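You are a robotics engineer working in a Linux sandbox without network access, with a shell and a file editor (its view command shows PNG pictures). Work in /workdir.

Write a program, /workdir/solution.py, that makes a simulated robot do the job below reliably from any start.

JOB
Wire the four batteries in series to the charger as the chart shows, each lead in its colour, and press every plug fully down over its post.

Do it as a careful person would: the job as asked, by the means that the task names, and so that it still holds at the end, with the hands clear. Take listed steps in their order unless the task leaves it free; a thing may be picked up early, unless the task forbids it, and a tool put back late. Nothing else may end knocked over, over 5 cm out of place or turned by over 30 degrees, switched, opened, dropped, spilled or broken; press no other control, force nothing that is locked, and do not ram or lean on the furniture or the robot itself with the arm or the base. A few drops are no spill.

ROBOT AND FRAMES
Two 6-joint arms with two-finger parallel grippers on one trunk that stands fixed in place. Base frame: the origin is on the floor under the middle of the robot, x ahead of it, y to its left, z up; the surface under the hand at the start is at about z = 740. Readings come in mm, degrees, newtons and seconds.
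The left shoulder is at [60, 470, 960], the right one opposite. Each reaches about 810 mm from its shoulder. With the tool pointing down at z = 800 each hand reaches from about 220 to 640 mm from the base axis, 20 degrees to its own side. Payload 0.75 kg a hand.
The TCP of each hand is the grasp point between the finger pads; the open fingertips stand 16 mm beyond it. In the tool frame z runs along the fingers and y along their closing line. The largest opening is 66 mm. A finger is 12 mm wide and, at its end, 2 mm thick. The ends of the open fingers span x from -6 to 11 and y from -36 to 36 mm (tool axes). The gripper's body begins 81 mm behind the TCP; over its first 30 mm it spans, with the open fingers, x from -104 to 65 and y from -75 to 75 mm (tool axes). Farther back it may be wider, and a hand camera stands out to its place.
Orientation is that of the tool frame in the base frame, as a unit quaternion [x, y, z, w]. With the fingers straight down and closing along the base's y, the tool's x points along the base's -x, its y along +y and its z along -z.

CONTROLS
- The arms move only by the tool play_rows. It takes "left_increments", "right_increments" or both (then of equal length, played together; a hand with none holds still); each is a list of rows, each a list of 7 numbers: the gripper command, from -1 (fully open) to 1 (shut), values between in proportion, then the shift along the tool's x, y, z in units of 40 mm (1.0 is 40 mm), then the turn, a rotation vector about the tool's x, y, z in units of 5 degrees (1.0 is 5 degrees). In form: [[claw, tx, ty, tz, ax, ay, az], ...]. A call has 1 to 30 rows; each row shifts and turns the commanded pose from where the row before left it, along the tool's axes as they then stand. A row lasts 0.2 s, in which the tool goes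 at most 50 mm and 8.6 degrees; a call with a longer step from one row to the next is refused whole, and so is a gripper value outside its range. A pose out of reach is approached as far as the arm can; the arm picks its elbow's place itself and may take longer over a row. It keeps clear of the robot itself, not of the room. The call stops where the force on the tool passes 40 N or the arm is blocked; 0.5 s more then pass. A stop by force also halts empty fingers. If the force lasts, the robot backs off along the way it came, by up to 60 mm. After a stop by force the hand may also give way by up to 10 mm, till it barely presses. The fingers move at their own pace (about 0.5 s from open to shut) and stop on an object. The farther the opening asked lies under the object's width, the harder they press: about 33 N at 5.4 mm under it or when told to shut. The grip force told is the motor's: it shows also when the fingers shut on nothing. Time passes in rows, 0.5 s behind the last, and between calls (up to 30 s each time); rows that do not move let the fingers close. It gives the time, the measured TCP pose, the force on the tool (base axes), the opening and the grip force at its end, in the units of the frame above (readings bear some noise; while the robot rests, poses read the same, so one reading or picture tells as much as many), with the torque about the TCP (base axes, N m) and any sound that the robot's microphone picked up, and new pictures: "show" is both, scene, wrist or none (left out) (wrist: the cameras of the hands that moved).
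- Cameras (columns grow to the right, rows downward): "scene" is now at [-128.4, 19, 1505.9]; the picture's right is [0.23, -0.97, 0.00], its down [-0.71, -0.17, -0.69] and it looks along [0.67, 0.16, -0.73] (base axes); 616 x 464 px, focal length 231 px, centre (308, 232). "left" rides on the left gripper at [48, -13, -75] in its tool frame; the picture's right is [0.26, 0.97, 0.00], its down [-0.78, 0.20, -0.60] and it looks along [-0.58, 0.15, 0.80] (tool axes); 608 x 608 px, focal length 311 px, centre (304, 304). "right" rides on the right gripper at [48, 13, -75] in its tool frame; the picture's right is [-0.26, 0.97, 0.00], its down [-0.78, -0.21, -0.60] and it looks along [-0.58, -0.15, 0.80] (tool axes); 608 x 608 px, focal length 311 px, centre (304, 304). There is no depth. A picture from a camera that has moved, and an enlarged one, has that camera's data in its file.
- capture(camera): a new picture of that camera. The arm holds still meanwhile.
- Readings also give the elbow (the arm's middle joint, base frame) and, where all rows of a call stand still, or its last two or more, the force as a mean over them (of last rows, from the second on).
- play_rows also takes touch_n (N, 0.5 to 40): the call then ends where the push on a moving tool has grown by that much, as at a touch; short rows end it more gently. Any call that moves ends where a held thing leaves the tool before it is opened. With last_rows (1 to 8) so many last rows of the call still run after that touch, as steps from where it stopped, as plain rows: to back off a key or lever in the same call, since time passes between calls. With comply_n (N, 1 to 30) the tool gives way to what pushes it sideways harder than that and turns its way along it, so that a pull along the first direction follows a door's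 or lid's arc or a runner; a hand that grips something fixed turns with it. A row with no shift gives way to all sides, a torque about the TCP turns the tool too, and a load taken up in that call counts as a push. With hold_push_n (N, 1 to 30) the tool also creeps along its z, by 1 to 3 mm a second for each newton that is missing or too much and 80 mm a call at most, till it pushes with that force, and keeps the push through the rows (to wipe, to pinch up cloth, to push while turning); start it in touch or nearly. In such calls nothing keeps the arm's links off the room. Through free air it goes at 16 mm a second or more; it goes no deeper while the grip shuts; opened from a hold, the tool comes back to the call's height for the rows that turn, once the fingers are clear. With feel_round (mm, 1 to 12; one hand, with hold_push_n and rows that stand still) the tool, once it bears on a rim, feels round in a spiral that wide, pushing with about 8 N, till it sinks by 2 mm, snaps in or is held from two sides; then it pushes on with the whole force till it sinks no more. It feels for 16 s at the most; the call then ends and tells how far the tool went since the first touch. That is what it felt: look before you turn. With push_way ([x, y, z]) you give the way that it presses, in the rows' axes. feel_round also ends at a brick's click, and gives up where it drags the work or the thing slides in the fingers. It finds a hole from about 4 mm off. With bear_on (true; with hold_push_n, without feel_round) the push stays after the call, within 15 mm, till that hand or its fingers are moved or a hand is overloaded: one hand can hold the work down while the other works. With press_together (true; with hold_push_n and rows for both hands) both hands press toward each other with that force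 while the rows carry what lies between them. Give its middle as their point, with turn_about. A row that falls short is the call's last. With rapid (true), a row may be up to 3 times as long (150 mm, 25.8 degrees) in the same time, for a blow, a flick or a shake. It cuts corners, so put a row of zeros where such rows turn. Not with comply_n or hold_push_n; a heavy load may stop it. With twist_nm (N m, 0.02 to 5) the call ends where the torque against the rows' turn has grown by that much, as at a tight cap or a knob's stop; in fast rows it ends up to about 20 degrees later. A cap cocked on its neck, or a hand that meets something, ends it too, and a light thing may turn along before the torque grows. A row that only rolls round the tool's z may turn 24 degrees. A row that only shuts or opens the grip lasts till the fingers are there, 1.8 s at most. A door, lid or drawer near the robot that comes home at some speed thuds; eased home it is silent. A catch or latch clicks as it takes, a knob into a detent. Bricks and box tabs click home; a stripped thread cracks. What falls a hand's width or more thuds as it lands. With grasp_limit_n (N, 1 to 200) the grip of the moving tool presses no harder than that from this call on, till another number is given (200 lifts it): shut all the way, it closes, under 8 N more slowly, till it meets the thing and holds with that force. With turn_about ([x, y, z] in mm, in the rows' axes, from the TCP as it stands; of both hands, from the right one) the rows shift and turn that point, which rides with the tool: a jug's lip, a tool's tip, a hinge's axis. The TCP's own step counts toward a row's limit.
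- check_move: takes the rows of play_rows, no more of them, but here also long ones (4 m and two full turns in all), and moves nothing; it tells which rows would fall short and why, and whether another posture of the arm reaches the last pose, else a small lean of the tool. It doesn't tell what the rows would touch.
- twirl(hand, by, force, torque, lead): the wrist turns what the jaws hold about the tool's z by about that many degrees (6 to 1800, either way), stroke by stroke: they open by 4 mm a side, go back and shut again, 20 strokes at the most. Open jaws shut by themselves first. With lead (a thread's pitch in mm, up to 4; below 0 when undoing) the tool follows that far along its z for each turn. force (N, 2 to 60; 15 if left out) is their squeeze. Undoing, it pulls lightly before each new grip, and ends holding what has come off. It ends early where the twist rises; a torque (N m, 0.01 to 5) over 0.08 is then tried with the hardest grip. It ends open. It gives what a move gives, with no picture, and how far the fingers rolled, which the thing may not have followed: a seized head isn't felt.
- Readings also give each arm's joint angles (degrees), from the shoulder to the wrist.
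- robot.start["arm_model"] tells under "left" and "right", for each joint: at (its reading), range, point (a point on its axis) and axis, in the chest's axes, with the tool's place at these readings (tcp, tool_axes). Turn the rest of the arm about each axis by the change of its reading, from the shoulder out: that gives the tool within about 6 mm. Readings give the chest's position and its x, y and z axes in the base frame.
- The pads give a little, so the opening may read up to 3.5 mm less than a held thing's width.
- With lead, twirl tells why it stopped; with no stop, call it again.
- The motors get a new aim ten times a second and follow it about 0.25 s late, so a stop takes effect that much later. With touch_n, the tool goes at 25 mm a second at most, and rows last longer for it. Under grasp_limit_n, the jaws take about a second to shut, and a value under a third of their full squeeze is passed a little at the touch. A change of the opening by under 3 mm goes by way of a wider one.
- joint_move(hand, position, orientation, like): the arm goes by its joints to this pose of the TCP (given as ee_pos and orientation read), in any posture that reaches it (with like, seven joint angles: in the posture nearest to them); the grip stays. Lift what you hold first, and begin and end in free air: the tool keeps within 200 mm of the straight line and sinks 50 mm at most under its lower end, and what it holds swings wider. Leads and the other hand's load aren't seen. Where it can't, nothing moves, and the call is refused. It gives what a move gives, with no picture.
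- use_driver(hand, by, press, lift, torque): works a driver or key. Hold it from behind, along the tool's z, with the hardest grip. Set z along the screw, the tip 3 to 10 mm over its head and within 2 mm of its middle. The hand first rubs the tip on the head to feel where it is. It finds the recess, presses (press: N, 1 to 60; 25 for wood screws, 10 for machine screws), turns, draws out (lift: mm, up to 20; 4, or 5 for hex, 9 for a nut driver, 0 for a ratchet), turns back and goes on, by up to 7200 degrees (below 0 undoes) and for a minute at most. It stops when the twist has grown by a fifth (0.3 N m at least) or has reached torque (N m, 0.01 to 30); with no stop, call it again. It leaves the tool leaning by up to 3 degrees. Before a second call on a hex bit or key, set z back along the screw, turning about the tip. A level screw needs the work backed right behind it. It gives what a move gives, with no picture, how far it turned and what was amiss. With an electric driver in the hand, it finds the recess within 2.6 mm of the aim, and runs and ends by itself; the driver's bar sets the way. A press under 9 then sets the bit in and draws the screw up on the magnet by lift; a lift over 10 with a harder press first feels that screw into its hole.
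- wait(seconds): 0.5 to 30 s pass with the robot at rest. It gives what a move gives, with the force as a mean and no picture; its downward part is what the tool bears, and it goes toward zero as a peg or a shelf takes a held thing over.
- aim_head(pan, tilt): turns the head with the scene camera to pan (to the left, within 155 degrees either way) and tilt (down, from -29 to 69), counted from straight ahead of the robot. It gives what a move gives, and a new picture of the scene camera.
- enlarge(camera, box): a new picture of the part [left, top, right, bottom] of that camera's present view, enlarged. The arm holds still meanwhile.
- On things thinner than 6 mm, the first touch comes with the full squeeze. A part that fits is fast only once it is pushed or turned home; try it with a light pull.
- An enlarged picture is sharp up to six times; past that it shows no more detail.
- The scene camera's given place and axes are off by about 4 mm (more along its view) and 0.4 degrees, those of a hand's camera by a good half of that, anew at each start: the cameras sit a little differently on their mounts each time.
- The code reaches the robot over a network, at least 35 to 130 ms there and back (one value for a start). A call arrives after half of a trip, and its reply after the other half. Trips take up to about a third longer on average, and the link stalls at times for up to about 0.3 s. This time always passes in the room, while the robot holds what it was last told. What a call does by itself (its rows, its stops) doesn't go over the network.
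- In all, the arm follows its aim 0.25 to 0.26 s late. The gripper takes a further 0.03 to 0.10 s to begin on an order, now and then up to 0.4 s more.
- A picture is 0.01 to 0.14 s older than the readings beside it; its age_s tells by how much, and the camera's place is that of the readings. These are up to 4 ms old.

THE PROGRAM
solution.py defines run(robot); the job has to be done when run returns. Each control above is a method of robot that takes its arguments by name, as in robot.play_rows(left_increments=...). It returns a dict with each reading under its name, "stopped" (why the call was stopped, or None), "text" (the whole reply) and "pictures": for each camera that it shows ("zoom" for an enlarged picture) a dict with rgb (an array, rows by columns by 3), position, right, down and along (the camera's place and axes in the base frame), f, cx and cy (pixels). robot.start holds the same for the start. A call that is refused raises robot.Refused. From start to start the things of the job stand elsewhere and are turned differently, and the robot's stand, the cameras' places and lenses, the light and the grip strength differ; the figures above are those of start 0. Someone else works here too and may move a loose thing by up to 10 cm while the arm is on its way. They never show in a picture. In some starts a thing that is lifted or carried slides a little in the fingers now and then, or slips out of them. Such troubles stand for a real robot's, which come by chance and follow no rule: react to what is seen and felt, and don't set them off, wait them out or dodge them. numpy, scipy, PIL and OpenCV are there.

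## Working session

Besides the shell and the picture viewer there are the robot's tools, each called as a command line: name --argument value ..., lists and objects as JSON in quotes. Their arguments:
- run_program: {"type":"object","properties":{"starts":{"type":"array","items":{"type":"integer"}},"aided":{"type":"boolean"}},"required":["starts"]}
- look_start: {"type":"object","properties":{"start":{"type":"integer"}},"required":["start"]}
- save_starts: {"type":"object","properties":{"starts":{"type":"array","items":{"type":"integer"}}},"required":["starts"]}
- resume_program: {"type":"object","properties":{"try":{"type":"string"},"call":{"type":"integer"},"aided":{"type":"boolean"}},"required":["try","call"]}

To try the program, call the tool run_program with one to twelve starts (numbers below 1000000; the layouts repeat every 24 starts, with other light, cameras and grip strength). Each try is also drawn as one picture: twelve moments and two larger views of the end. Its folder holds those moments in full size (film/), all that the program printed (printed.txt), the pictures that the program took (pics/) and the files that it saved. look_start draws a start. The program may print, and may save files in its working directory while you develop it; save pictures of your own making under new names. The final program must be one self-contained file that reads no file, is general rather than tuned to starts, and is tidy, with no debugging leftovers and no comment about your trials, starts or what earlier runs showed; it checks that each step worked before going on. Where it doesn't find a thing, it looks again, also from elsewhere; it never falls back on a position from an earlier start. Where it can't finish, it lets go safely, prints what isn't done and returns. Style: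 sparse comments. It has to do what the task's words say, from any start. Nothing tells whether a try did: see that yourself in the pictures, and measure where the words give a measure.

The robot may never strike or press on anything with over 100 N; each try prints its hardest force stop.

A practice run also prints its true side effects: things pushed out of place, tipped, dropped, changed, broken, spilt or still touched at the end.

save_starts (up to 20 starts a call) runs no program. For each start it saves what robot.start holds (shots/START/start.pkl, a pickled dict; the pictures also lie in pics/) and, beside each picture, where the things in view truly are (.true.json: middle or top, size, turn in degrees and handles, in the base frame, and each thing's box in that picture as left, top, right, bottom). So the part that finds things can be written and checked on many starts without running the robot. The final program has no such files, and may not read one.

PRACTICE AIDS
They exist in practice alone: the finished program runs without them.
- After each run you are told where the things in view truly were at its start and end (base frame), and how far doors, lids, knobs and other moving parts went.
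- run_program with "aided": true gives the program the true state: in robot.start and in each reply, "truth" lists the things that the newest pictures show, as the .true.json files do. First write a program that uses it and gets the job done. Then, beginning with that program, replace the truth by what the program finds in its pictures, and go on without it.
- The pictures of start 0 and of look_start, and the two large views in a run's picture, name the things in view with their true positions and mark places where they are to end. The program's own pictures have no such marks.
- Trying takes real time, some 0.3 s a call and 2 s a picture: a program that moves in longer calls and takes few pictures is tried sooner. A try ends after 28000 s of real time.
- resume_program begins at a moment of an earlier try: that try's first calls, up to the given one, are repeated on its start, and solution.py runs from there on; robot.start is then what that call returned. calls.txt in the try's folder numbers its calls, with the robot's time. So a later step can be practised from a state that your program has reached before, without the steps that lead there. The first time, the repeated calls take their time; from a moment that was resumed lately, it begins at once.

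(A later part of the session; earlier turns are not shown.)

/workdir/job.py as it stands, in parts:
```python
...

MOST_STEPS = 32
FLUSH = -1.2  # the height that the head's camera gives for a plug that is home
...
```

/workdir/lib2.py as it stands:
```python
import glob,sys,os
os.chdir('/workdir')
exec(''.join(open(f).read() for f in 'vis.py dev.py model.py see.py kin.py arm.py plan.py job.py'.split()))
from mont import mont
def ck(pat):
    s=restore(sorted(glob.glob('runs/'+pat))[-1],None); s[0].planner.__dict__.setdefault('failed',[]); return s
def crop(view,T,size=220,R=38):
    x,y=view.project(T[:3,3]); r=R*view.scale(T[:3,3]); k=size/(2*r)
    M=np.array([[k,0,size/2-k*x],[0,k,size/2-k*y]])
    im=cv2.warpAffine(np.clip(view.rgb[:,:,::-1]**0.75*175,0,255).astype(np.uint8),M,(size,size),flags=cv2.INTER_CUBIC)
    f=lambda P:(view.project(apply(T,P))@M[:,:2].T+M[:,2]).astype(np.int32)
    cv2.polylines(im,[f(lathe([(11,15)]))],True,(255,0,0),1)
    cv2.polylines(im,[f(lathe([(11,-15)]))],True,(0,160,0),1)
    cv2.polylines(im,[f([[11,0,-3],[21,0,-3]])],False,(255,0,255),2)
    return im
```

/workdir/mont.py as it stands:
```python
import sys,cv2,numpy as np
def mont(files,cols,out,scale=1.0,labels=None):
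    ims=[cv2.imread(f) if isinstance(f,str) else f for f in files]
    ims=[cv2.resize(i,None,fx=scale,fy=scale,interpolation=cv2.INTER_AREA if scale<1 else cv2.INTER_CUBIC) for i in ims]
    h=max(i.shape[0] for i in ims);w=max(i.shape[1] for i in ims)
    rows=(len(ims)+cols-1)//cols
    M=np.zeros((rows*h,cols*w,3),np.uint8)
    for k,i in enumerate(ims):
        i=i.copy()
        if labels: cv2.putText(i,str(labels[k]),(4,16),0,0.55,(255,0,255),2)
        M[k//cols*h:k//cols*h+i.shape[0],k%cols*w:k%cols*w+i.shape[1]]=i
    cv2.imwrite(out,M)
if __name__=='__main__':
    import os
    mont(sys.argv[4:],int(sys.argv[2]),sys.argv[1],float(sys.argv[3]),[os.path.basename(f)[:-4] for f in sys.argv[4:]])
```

run_program --starts '[1000,1001,1002,1003,1004,1005]'

```text
start 1000: the program ran to its end; ended at 673 s after 343 calls; force stops 0; side effects: none; picture: runs/051_start1000/film.png
truly, at the start (base frame, mm): red lead middle [379.0, 275.0, 746.0]; red plug middle [367.0, 380.0, 755.0], turned -86.0 degrees; red plug middle [381.0, 169.0, 755.0], turned 94.0 degrees; yellow lead middle [337.0, 163.0, 746.0]; yellow plug middle [347.0, 269.0, 755.0], turned -93.0 degrees; yellow plug middle [335.0, 58.0, 755.0], turned 87.0 degrees; yellow lead middle [446.0, -25.0, 746.0]; yellow plug middle [436.0, 80.0, 755.0], turned -87.0 degrees; yellow plug middle [448.0, -131.0, 755.0], turned 93.0 degrees; yellow lead middle [356.0, -194.0, 746.0]; yellow plug middle [361.0, -88.0, 755.0], turned -90.0 degrees; yellow plug middle [360.0, -299.0, 755.0], turned 90.0 degrees; black lead middle [455.0, -301.0, 746.0]; black plug middle [455.0, -195.0, 755.0], turned -92.0 degrees; black plug middle [446.0, -406.0, 755.0], turned 88.0 degrees
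truly, at the end (base frame, mm): red lead middle [519.0, 174.0, 843.0]; red plug middle [551.0, 225.0, 850.0], turned 175.0 degrees; red plug middle [592.0, 133.0, 850.0], turned 179.0 degrees; yellow lead middle [527.0, 61.0, 843.0]; yellow plug middle [595.0, 33.0, 850.0], turned -111.0 degrees; yellow plug middle [509.0, 131.0, 850.0], turned -163.0 degrees; yellow lead middle [548.0, -12.0, 843.0]; yellow plug middle [512.0, 33.0, 850.0], turned -98.0 degrees; yellow plug middle [593.0, -56.0, 850.0], turned 154.0 degrees; yellow lead middle [520.0, -143.0, 853.0]; yellow plug middle [593.0, -155.0, 850.0], turned -145.0 degrees; yellow plug middle [512.0, -62.0, 850.0], turned -102.0 degrees; black lead middle [534.0, -202.0, 820.0]; black plug middle [552.0, -241.0, 850.0], turned 129.0 degrees; black plug middle [515.0, -157.0, 850.0], turned -70.0 degrees
All plugs are down on their posts.

start 1001: the program ran to its end; ended at 2250 s after 974 calls; force stops 0; side effects: none; picture: runs/051_start1001/film.png
truly, at the start (base frame, mm): red lead middle [362.0, 203.0, 746.0]; red plug middle [335.0, 305.0, 755.0], turned -78.0 degrees; red plug middle [380.0, 99.0, 755.0], turned 102.0 degrees; yellow lead middle [336.0, 151.0, 746.0]; yellow plug middle [355.0, 255.0, 755.0], turned -98.0 degrees; yellow plug middle [326.0, 45.0, 755.0], turned 82.0 degrees; yellow lead middle [433.0, -16.0, 746.0]; yellow plug middle [433.0, 89.0, 755.0], turned -92.0 degrees; yellow plug middle [425.0, -122.0, 755.0], turned 88.0 degrees; yellow lead middle [358.0, -154.0, 746.0]; yellow plug middle [334.0, -51.0, 755.0], turned -74.0 degrees; yellow plug middle [392.0, -254.0, 755.0], turned 106.0 degrees; black lead middle [453.0, -343.0,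 746.0]; black plug middle [444.0, -238.0, 755.0], turned -88.0 degrees; black plug middle [453.0, -449.0, 755.0], turned 92.0 degrees
truly, at the end (base frame, mm): red lead middle [385.0, 201.0, 752.0]; red plug middle [345.0, 292.0, 759.0], turned -72.0 degrees; red plug middle [420.0, 111.0, 757.0], turned 133.0 degrees; yellow lead middle [437.0, 79.0, 824.0]; yellow plug middle [509.0, 132.0, 850.0], turned -179.0 degrees; yellow plug middle [416.0, 17.0, 755.0], turned 52.0 degrees; yellow lead middle [542.0, -27.0, 844.0]; yellow plug middle [512.0, 33.0, 850.0], turned -97.0 degrees; yellow plug middle [593.0, -57.0, 850.0], turned 173.0 degrees; yellow lead middle [541.0, -116.0, 844.0]; yellow plug middle [593.0, -151.0, 850.0], turned 155.0 degrees; yellow plug middle [512.0, -62.0, 850.0], turned -102.0 degrees; black lead middle [541.0, -207.0, 836.0]; black plug middle [552.0, -242.0, 850.0], turned 140.0 degrees; black plug middle [514.0, -157.0, 850.0], turned -71.0 degrees
Starting the step anew: the rack is not in sight
Starting the step anew: the yellow plug is no longer where it was
Not done: no plug is known to be fully down on 2 +, charger +, 1 +

start 1002: the program ran to its end; ended at 712 s after 354 calls; force stops 0; side effects: none; picture: runs/051_start1002/film.png
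truly, at the start (base frame, mm): red lead middle [482.0, 289.0, 746.0]; red plug middle [514.0, 390.0, 755.0], turned -110.0 degrees; red plug middle [441.0, 191.0, 755.0], turned 70.0 degrees; yellow lead middle [368.0, 133.0, 746.0]; yellow plug middle [395.0, 235.0, 755.0], turned -102.0 degrees; yellow plug middle [350.0, 29.0, 755.0], turned 78.0 degrees; yellow lead middle [411.0, 20.0, 746.0]; yellow plug middle [389.0, 124.0, 755.0], turned -80.0 degrees; yellow plug middle [425.0, -84.0, 755.0], turned 100.0 degrees; yellow lead middle [361.0, -235.0, 746.0]; yellow plug middle [353.0, -129.0, 755.0], turned -83.0 degrees; yellow plug middle [378.0, -339.0, 755.0], turned 97.0 degrees; black lead middle [415.0, -311.0, 746.0]; black plug middle [403.0, -206.0, 755.0], turned -86.0 degrees; black plug middle [418.0, -417.0, 755.0], turned 94.0 degrees
truly, at the end (base frame, mm): red lead middle [519.0, 175.0, 845.0]; red plug middle [550.0, 225.0, 850.0], turned 179.0 degrees; red plug middle [593.0, 133.0, 850.0], turned 172.0 degrees; yellow lead middle [507.0, 71.0, 847.0]; yellow plug middle [593.0, 37.0, 850.0], turned -168.0 degrees; yellow plug middle [509.0, 132.0, 850.0], turned -172.0 degrees; yellow lead middle [546.0, -15.0, 845.0]; yellow plug middle [512.0, 33.0, 850.0], turned -98.0 degrees; yellow plug middle [593.0, -55.0, 850.0], turned 153.0 degrees; yellow lead middle [517.0, -138.0, 851.0]; yellow plug middle [593.0, -154.0, 850.0], turned -164.0 degrees; yellow plug middle [512.0, -62.0, 850.0], turned -102.0 degrees; black plug middle [551.0, -243.0, 850.0], turned 151.0 degrees; black plug middle [514.0, -157.0, 850.0], turned -71.0 degrees
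All plugs are down on their posts.

start 1003: the program ran to its end; ended at 887 s after 409 calls; force stops 0; side effects: none; picture: runs/051_start1003/film.png
truly, at the start (base frame, mm): red lead middle [352.0, 197.0, 745.0]; red plug middle [367.0, 301.0, 755.0], turned -101.0 degrees; red plug middle [328.0, 94.0, 755.0], turned 80.0 degrees; yellow lead middle [336.0, 108.0, 745.0]; yellow plug middle [365.0, 209.0, 756.0], turned -103.0 degrees; yellow plug middle [317.0, 4.0, 755.0], turned 78.0 degrees; yellow lead middle [417.0, 6.0, 746.0]; yellow plug middle [405.0, 110.0, 755.0], turned -86.0 degrees; yellow plug middle [420.0, -100.0, 755.0], turned 94.0 degrees; yellow lead middle [425.0, -254.0, 746.0]; yellow plug middle [366.0, -167.0, 755.0], turned -53.0 degrees; yellow plug middle [492.0, -336.0, 755.0], turned 127.0 degrees; black lead middle [444.0, -336.0, 746.0]; black plug middle [426.0, -232.0, 755.0], turned -83.0 degrees; black plug middle [454.0, -441.0, 755.0], turned 98.0 degrees
truly, at the end (base frame, mm): red lead middle [525.0, 188.0, 858.0]; red plug middle [551.0, 225.0, 850.0], turned 178.0 degrees; red plug middle [593.0, 135.0, 850.0], turned 146.0 degrees; yellow lead middle [511.0, 65.0, 855.0]; yellow plug middle [593.0, 36.0, 850.0], turned -158.0 degrees; yellow plug middle [509.0, 131.0, 850.0], turned -164.0 degrees; yellow lead middle [542.0, -27.0, 847.0]; yellow plug middle [512.0, 33.0, 850.0], turned -104.0 degrees; yellow plug middle [593.0, -59.0, 850.0], turned -162.0 degrees; yellow lead middle [516.0, -144.0, 847.0]; yellow plug middle [512.0, -62.0, 850.0], turned -100.0 degrees; yellow plug middle [593.0, -154.0, 850.0], turned -163.0 degrees; black lead middle [518.0, -209.0,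 839.0]; black plug middle [550.0, -245.0, 850.0], turned 173.0 degrees; black plug middle [511.0, -156.0, 850.0], turned -117.0 degrees
Starting the step anew: the left arm stopped: stopped in row 6 (left hand): the held thing left the tool; the commanded pose is now the measured one
Starting the step anew: the red plug cannot go onto charger + the way it is held
All plugs are down on their posts.

start 1004: the program ran to its end; ended at 699 s after 342 calls; force stops 0; side effects: none; picture: runs/051_start1004/film.png
truly, at the start (base frame, mm): red lead middle [471.0, 289.0, 746.0]; red plug middle [503.0, 389.0, 755.0], turned -111.0 degrees; red plug middle [428.0, 192.0, 755.0], turned 69.0 degrees; yellow lead middle [312.0, 70.0, 746.0]; yellow plug middle [324.0, 175.0, 755.0], turned -94.0 degrees; yellow plug middle [309.0, -35.0, 755.0], turned 86.0 degrees; yellow lead middle [412.0, -26.0, 746.0]; yellow plug middle [391.0, 78.0, 755.0], turned -81.0 degrees; yellow plug middle [424.0, -130.0, 755.0], turned 99.0 degrees; yellow lead middle [366.0, -111.0, 746.0]; yellow plug middle [360.0, -6.0, 755.0], turned -84.0 degrees; yellow plug middle [383.0, -215.0, 755.0], turned 96.0 degrees; black lead middle [495.0, -349.0, 746.0]; black plug middle [442.0, -258.0, 755.0], turned -63.0 degrees; black plug middle [540.0, -445.0, 755.0], turned 118.0 degrees
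truly, at the end (base frame, mm): red lead middle [520.0, 184.0, 848.0]; red plug middle [550.0, 225.0, 850.0], turned -180.0 degrees; red plug middle [593.0, 134.0, 850.0], turned 155.0 degrees; yellow lead middle [505.0, 76.0, 841.0]; yellow plug middle [509.0, 132.0, 850.0], turned -178.0 degrees; yellow plug middle [593.0, 38.0, 850.0], turned 177.0 degrees; yellow lead middle [543.0, -14.0, 844.0]; yellow plug middle [512.0, 33.0, 850.0], turned -103.0 degrees; yellow plug middle [593.0, -55.0, 850.0], turned 152.0 degrees; yellow lead middle [539.0, -115.0, 844.0]; yellow plug middle [593.0, -151.0, 850.0], turned 157.0 degrees; yellow plug middle [512.0, -62.0, 850.0], turned -103.0 degrees; black lead middle [531.0, -205.0, 821.0]; black plug middle [552.0, -242.0, 850.0], turned 140.0 degrees; black plug middle [514.0, -157.0, 850.0], turned -78.0 degrees
All plugs are down on their posts.

start 1005: the program ran to its end; ended at 743 s after 362 calls; force stops 0; side effects: none; picture: runs/051_start1005/film.png
truly, at the start (base frame, mm): red lead middle [386.0, 251.0, 746.0]; red plug middle [360.0, 353.0, 755.0], turned -79.0 degrees; red plug middle [402.0, 146.0, 755.0], turned 101.0 degrees; yellow lead middle [338.0, 137.0, 746.0]; yellow plug middle [367.0, 238.0, 755.0], turned -103.0 degrees; yellow plug middle [318.0, 33.0, 755.0], turned 77.0 degrees; yellow lead middle [426.0, -30.0, 746.0]; yellow plug middle [393.0, 70.0, 755.0], turned -74.0 degrees; yellow plug middle [451.0, -133.0, 755.0], turned 106.0 degrees; yellow lead middle [344.0, -190.0, 746.0]; yellow plug middle [325.0, -86.0, 755.0], turned -76.0 degrees; yellow plug middle [374.0, -291.0, 755.0], turned 103.0 degrees; black lead middle [356.0, -237.0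, 746.0]; black plug middle [388.0, -136.0, 755.0], turned -110.0 degrees; black plug middle [316.0, -334.0, 755.0], turned 70.0 degrees
truly, at the end (base frame, mm): red lead middle [518.0, 175.0, 841.0]; red plug middle [551.0, 225.0, 850.0], turned 179.0 degrees; red plug middle [593.0, 133.0, 850.0], turned 172.0 degrees; yellow lead middle [509.0, 69.0, 841.0]; yellow plug middle [593.0, 36.0, 850.0], turned -161.0 degrees; yellow plug middle [509.0, 132.0, 850.0], turned -167.0 degrees; yellow lead middle [541.0, -28.0, 846.0]; yellow plug middle [512.0, 33.0, 850.0], turned -103.0 degrees; yellow plug middle [593.0, -59.0, 850.0], turned -161.0 degrees; yellow lead middle [534.0, -125.0, 852.0]; yellow plug middle [512.0, -62.0, 850.0], turned -102.0 degrees; yellow plug middle [593.0, -153.0, 850.0], turned -174.0 degrees; black lead middle [511.0, -226.0, 830.0]; black plug middle [551.0, -247.0, 850.0], turned -157.0 degrees; black plug middle [515.0, -156.0, 850.0], turned -55.0 degrees
All plugs are down on their posts.
```

```bash
cd /workdir && ls runs/051_start1001 && cat runs/051_start1001/printed.txt && ls runs/051_start1001/pics | wc -l && head -20 runs/051_start1001/calls.txt && grep -n enlarge runs/051_start1001/calls.txt | awk 'NR%3==0' | cut -c1-120
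```

```text
calls.txt
film
film.png
pics
printed.txt
solution.py
Starting the step anew: the rack is not in sight
Starting the step anew: the yellow plug is no longer where it was
Not done: no plug is known to be fully down on 2 +, charger +, 1 +
880
1 4.9 s play_rows
2 9.4 s play_rows
3 10.6 s aim_head
4 10.7 s enlarge
5 10.8 s enlarge
6 11.0 s enlarge
7 32.2 s play_rows
8 34.4 s play_rows
9 35.9 s play_rows
10 37.7 s play_rows
11 39.6 s play_rows
12 41.5 s play_rows
13 43.9 s play_rows
14 45.7 s play_rows
15 48.0 s play_rows
16 54.9 s play_rows
17 61.6 s play_rows
18 63.6 s play_rows
19 65.1 s play_rows
20 66.8 s play_rows
6:6 11.0 s enlarge
27:27 78.4 s enlarge
61:61 162.6 s enlarge
79:79 215.6 s enlarge
111:111 277.9 s enlarge
145:145 350.9 s enlarge
181:181 417.5 s enlarge
212:212 478.7 s enlarge
245:245 540.3 s enlarge
263:263 599.3 s enlarge
272:272 633.7 s enlarge
292:292 689.1 s enlarge
308:308 734.0 s enlarge
341:341 806.1 s enlarge
377:377 883.0 s enlarge
411:411 957.2 s enlarge
445:445 1026.6 s enlarge
477:477 1096.8 s enlarge
510:510 1167.9 s enlarge
544:544 1243.5 s enlarge
577:577 1316.2 s enlarge
610:610 1382.8 s enlarge
641:641 1452.3 s enlarge
672:672 1525.1 s enlarge
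704:704 1602.5 s enlarge
736:736 1679.1 s enlarge
768:768 1752.5 s enlarge
804:804 1839.8 s enlarge
839:839 1925.9 s enlarge
879:879 2015.0 s enlarge
911:911 2100.0 s enlarge
942:942 2175.4 s enlarge
974:974 2250.3 s enlarge
```

View /workdir/runs/051_start1001/film.png

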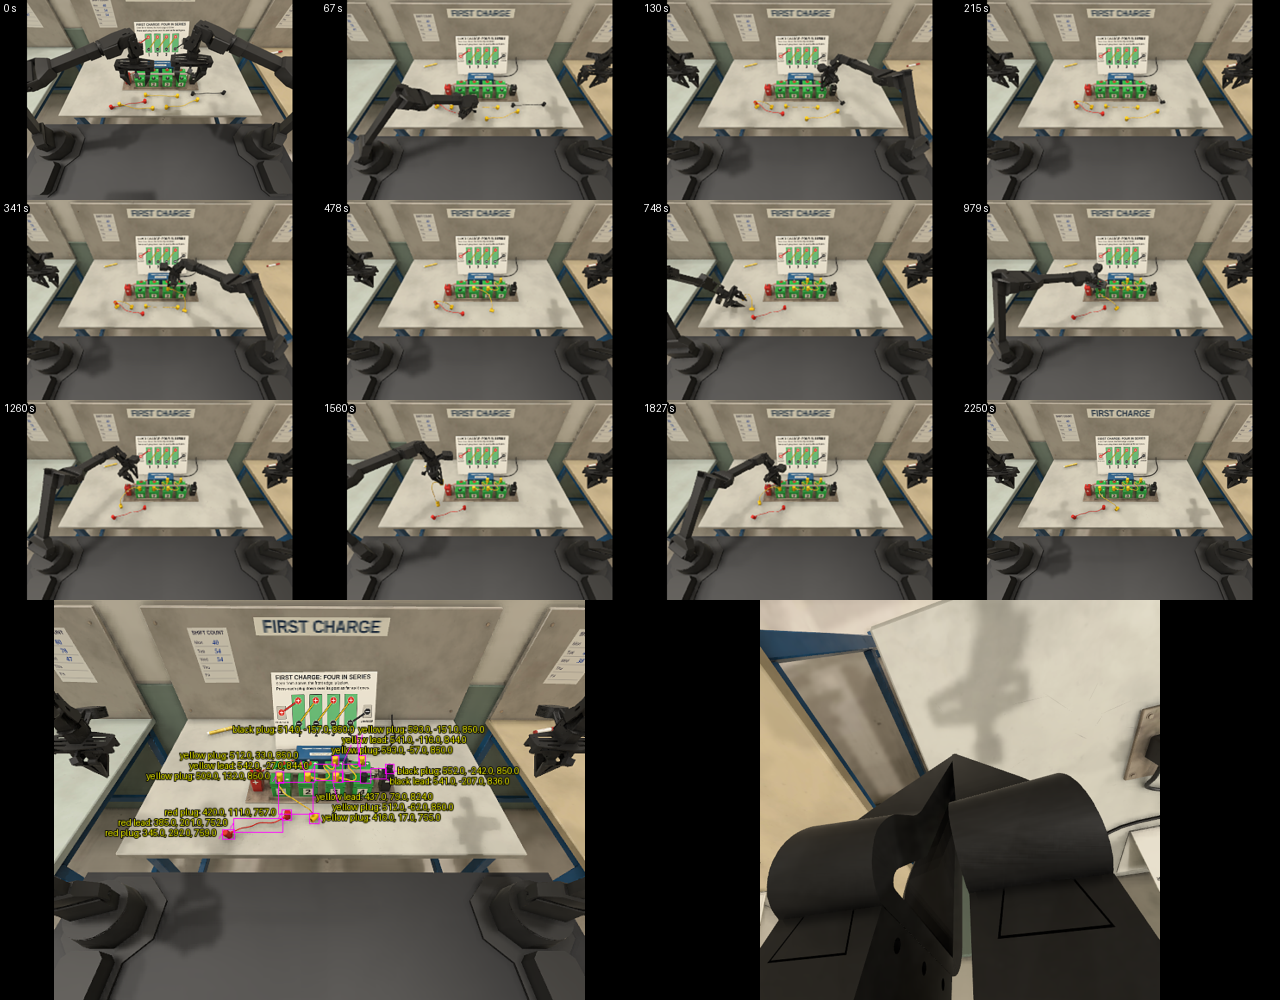

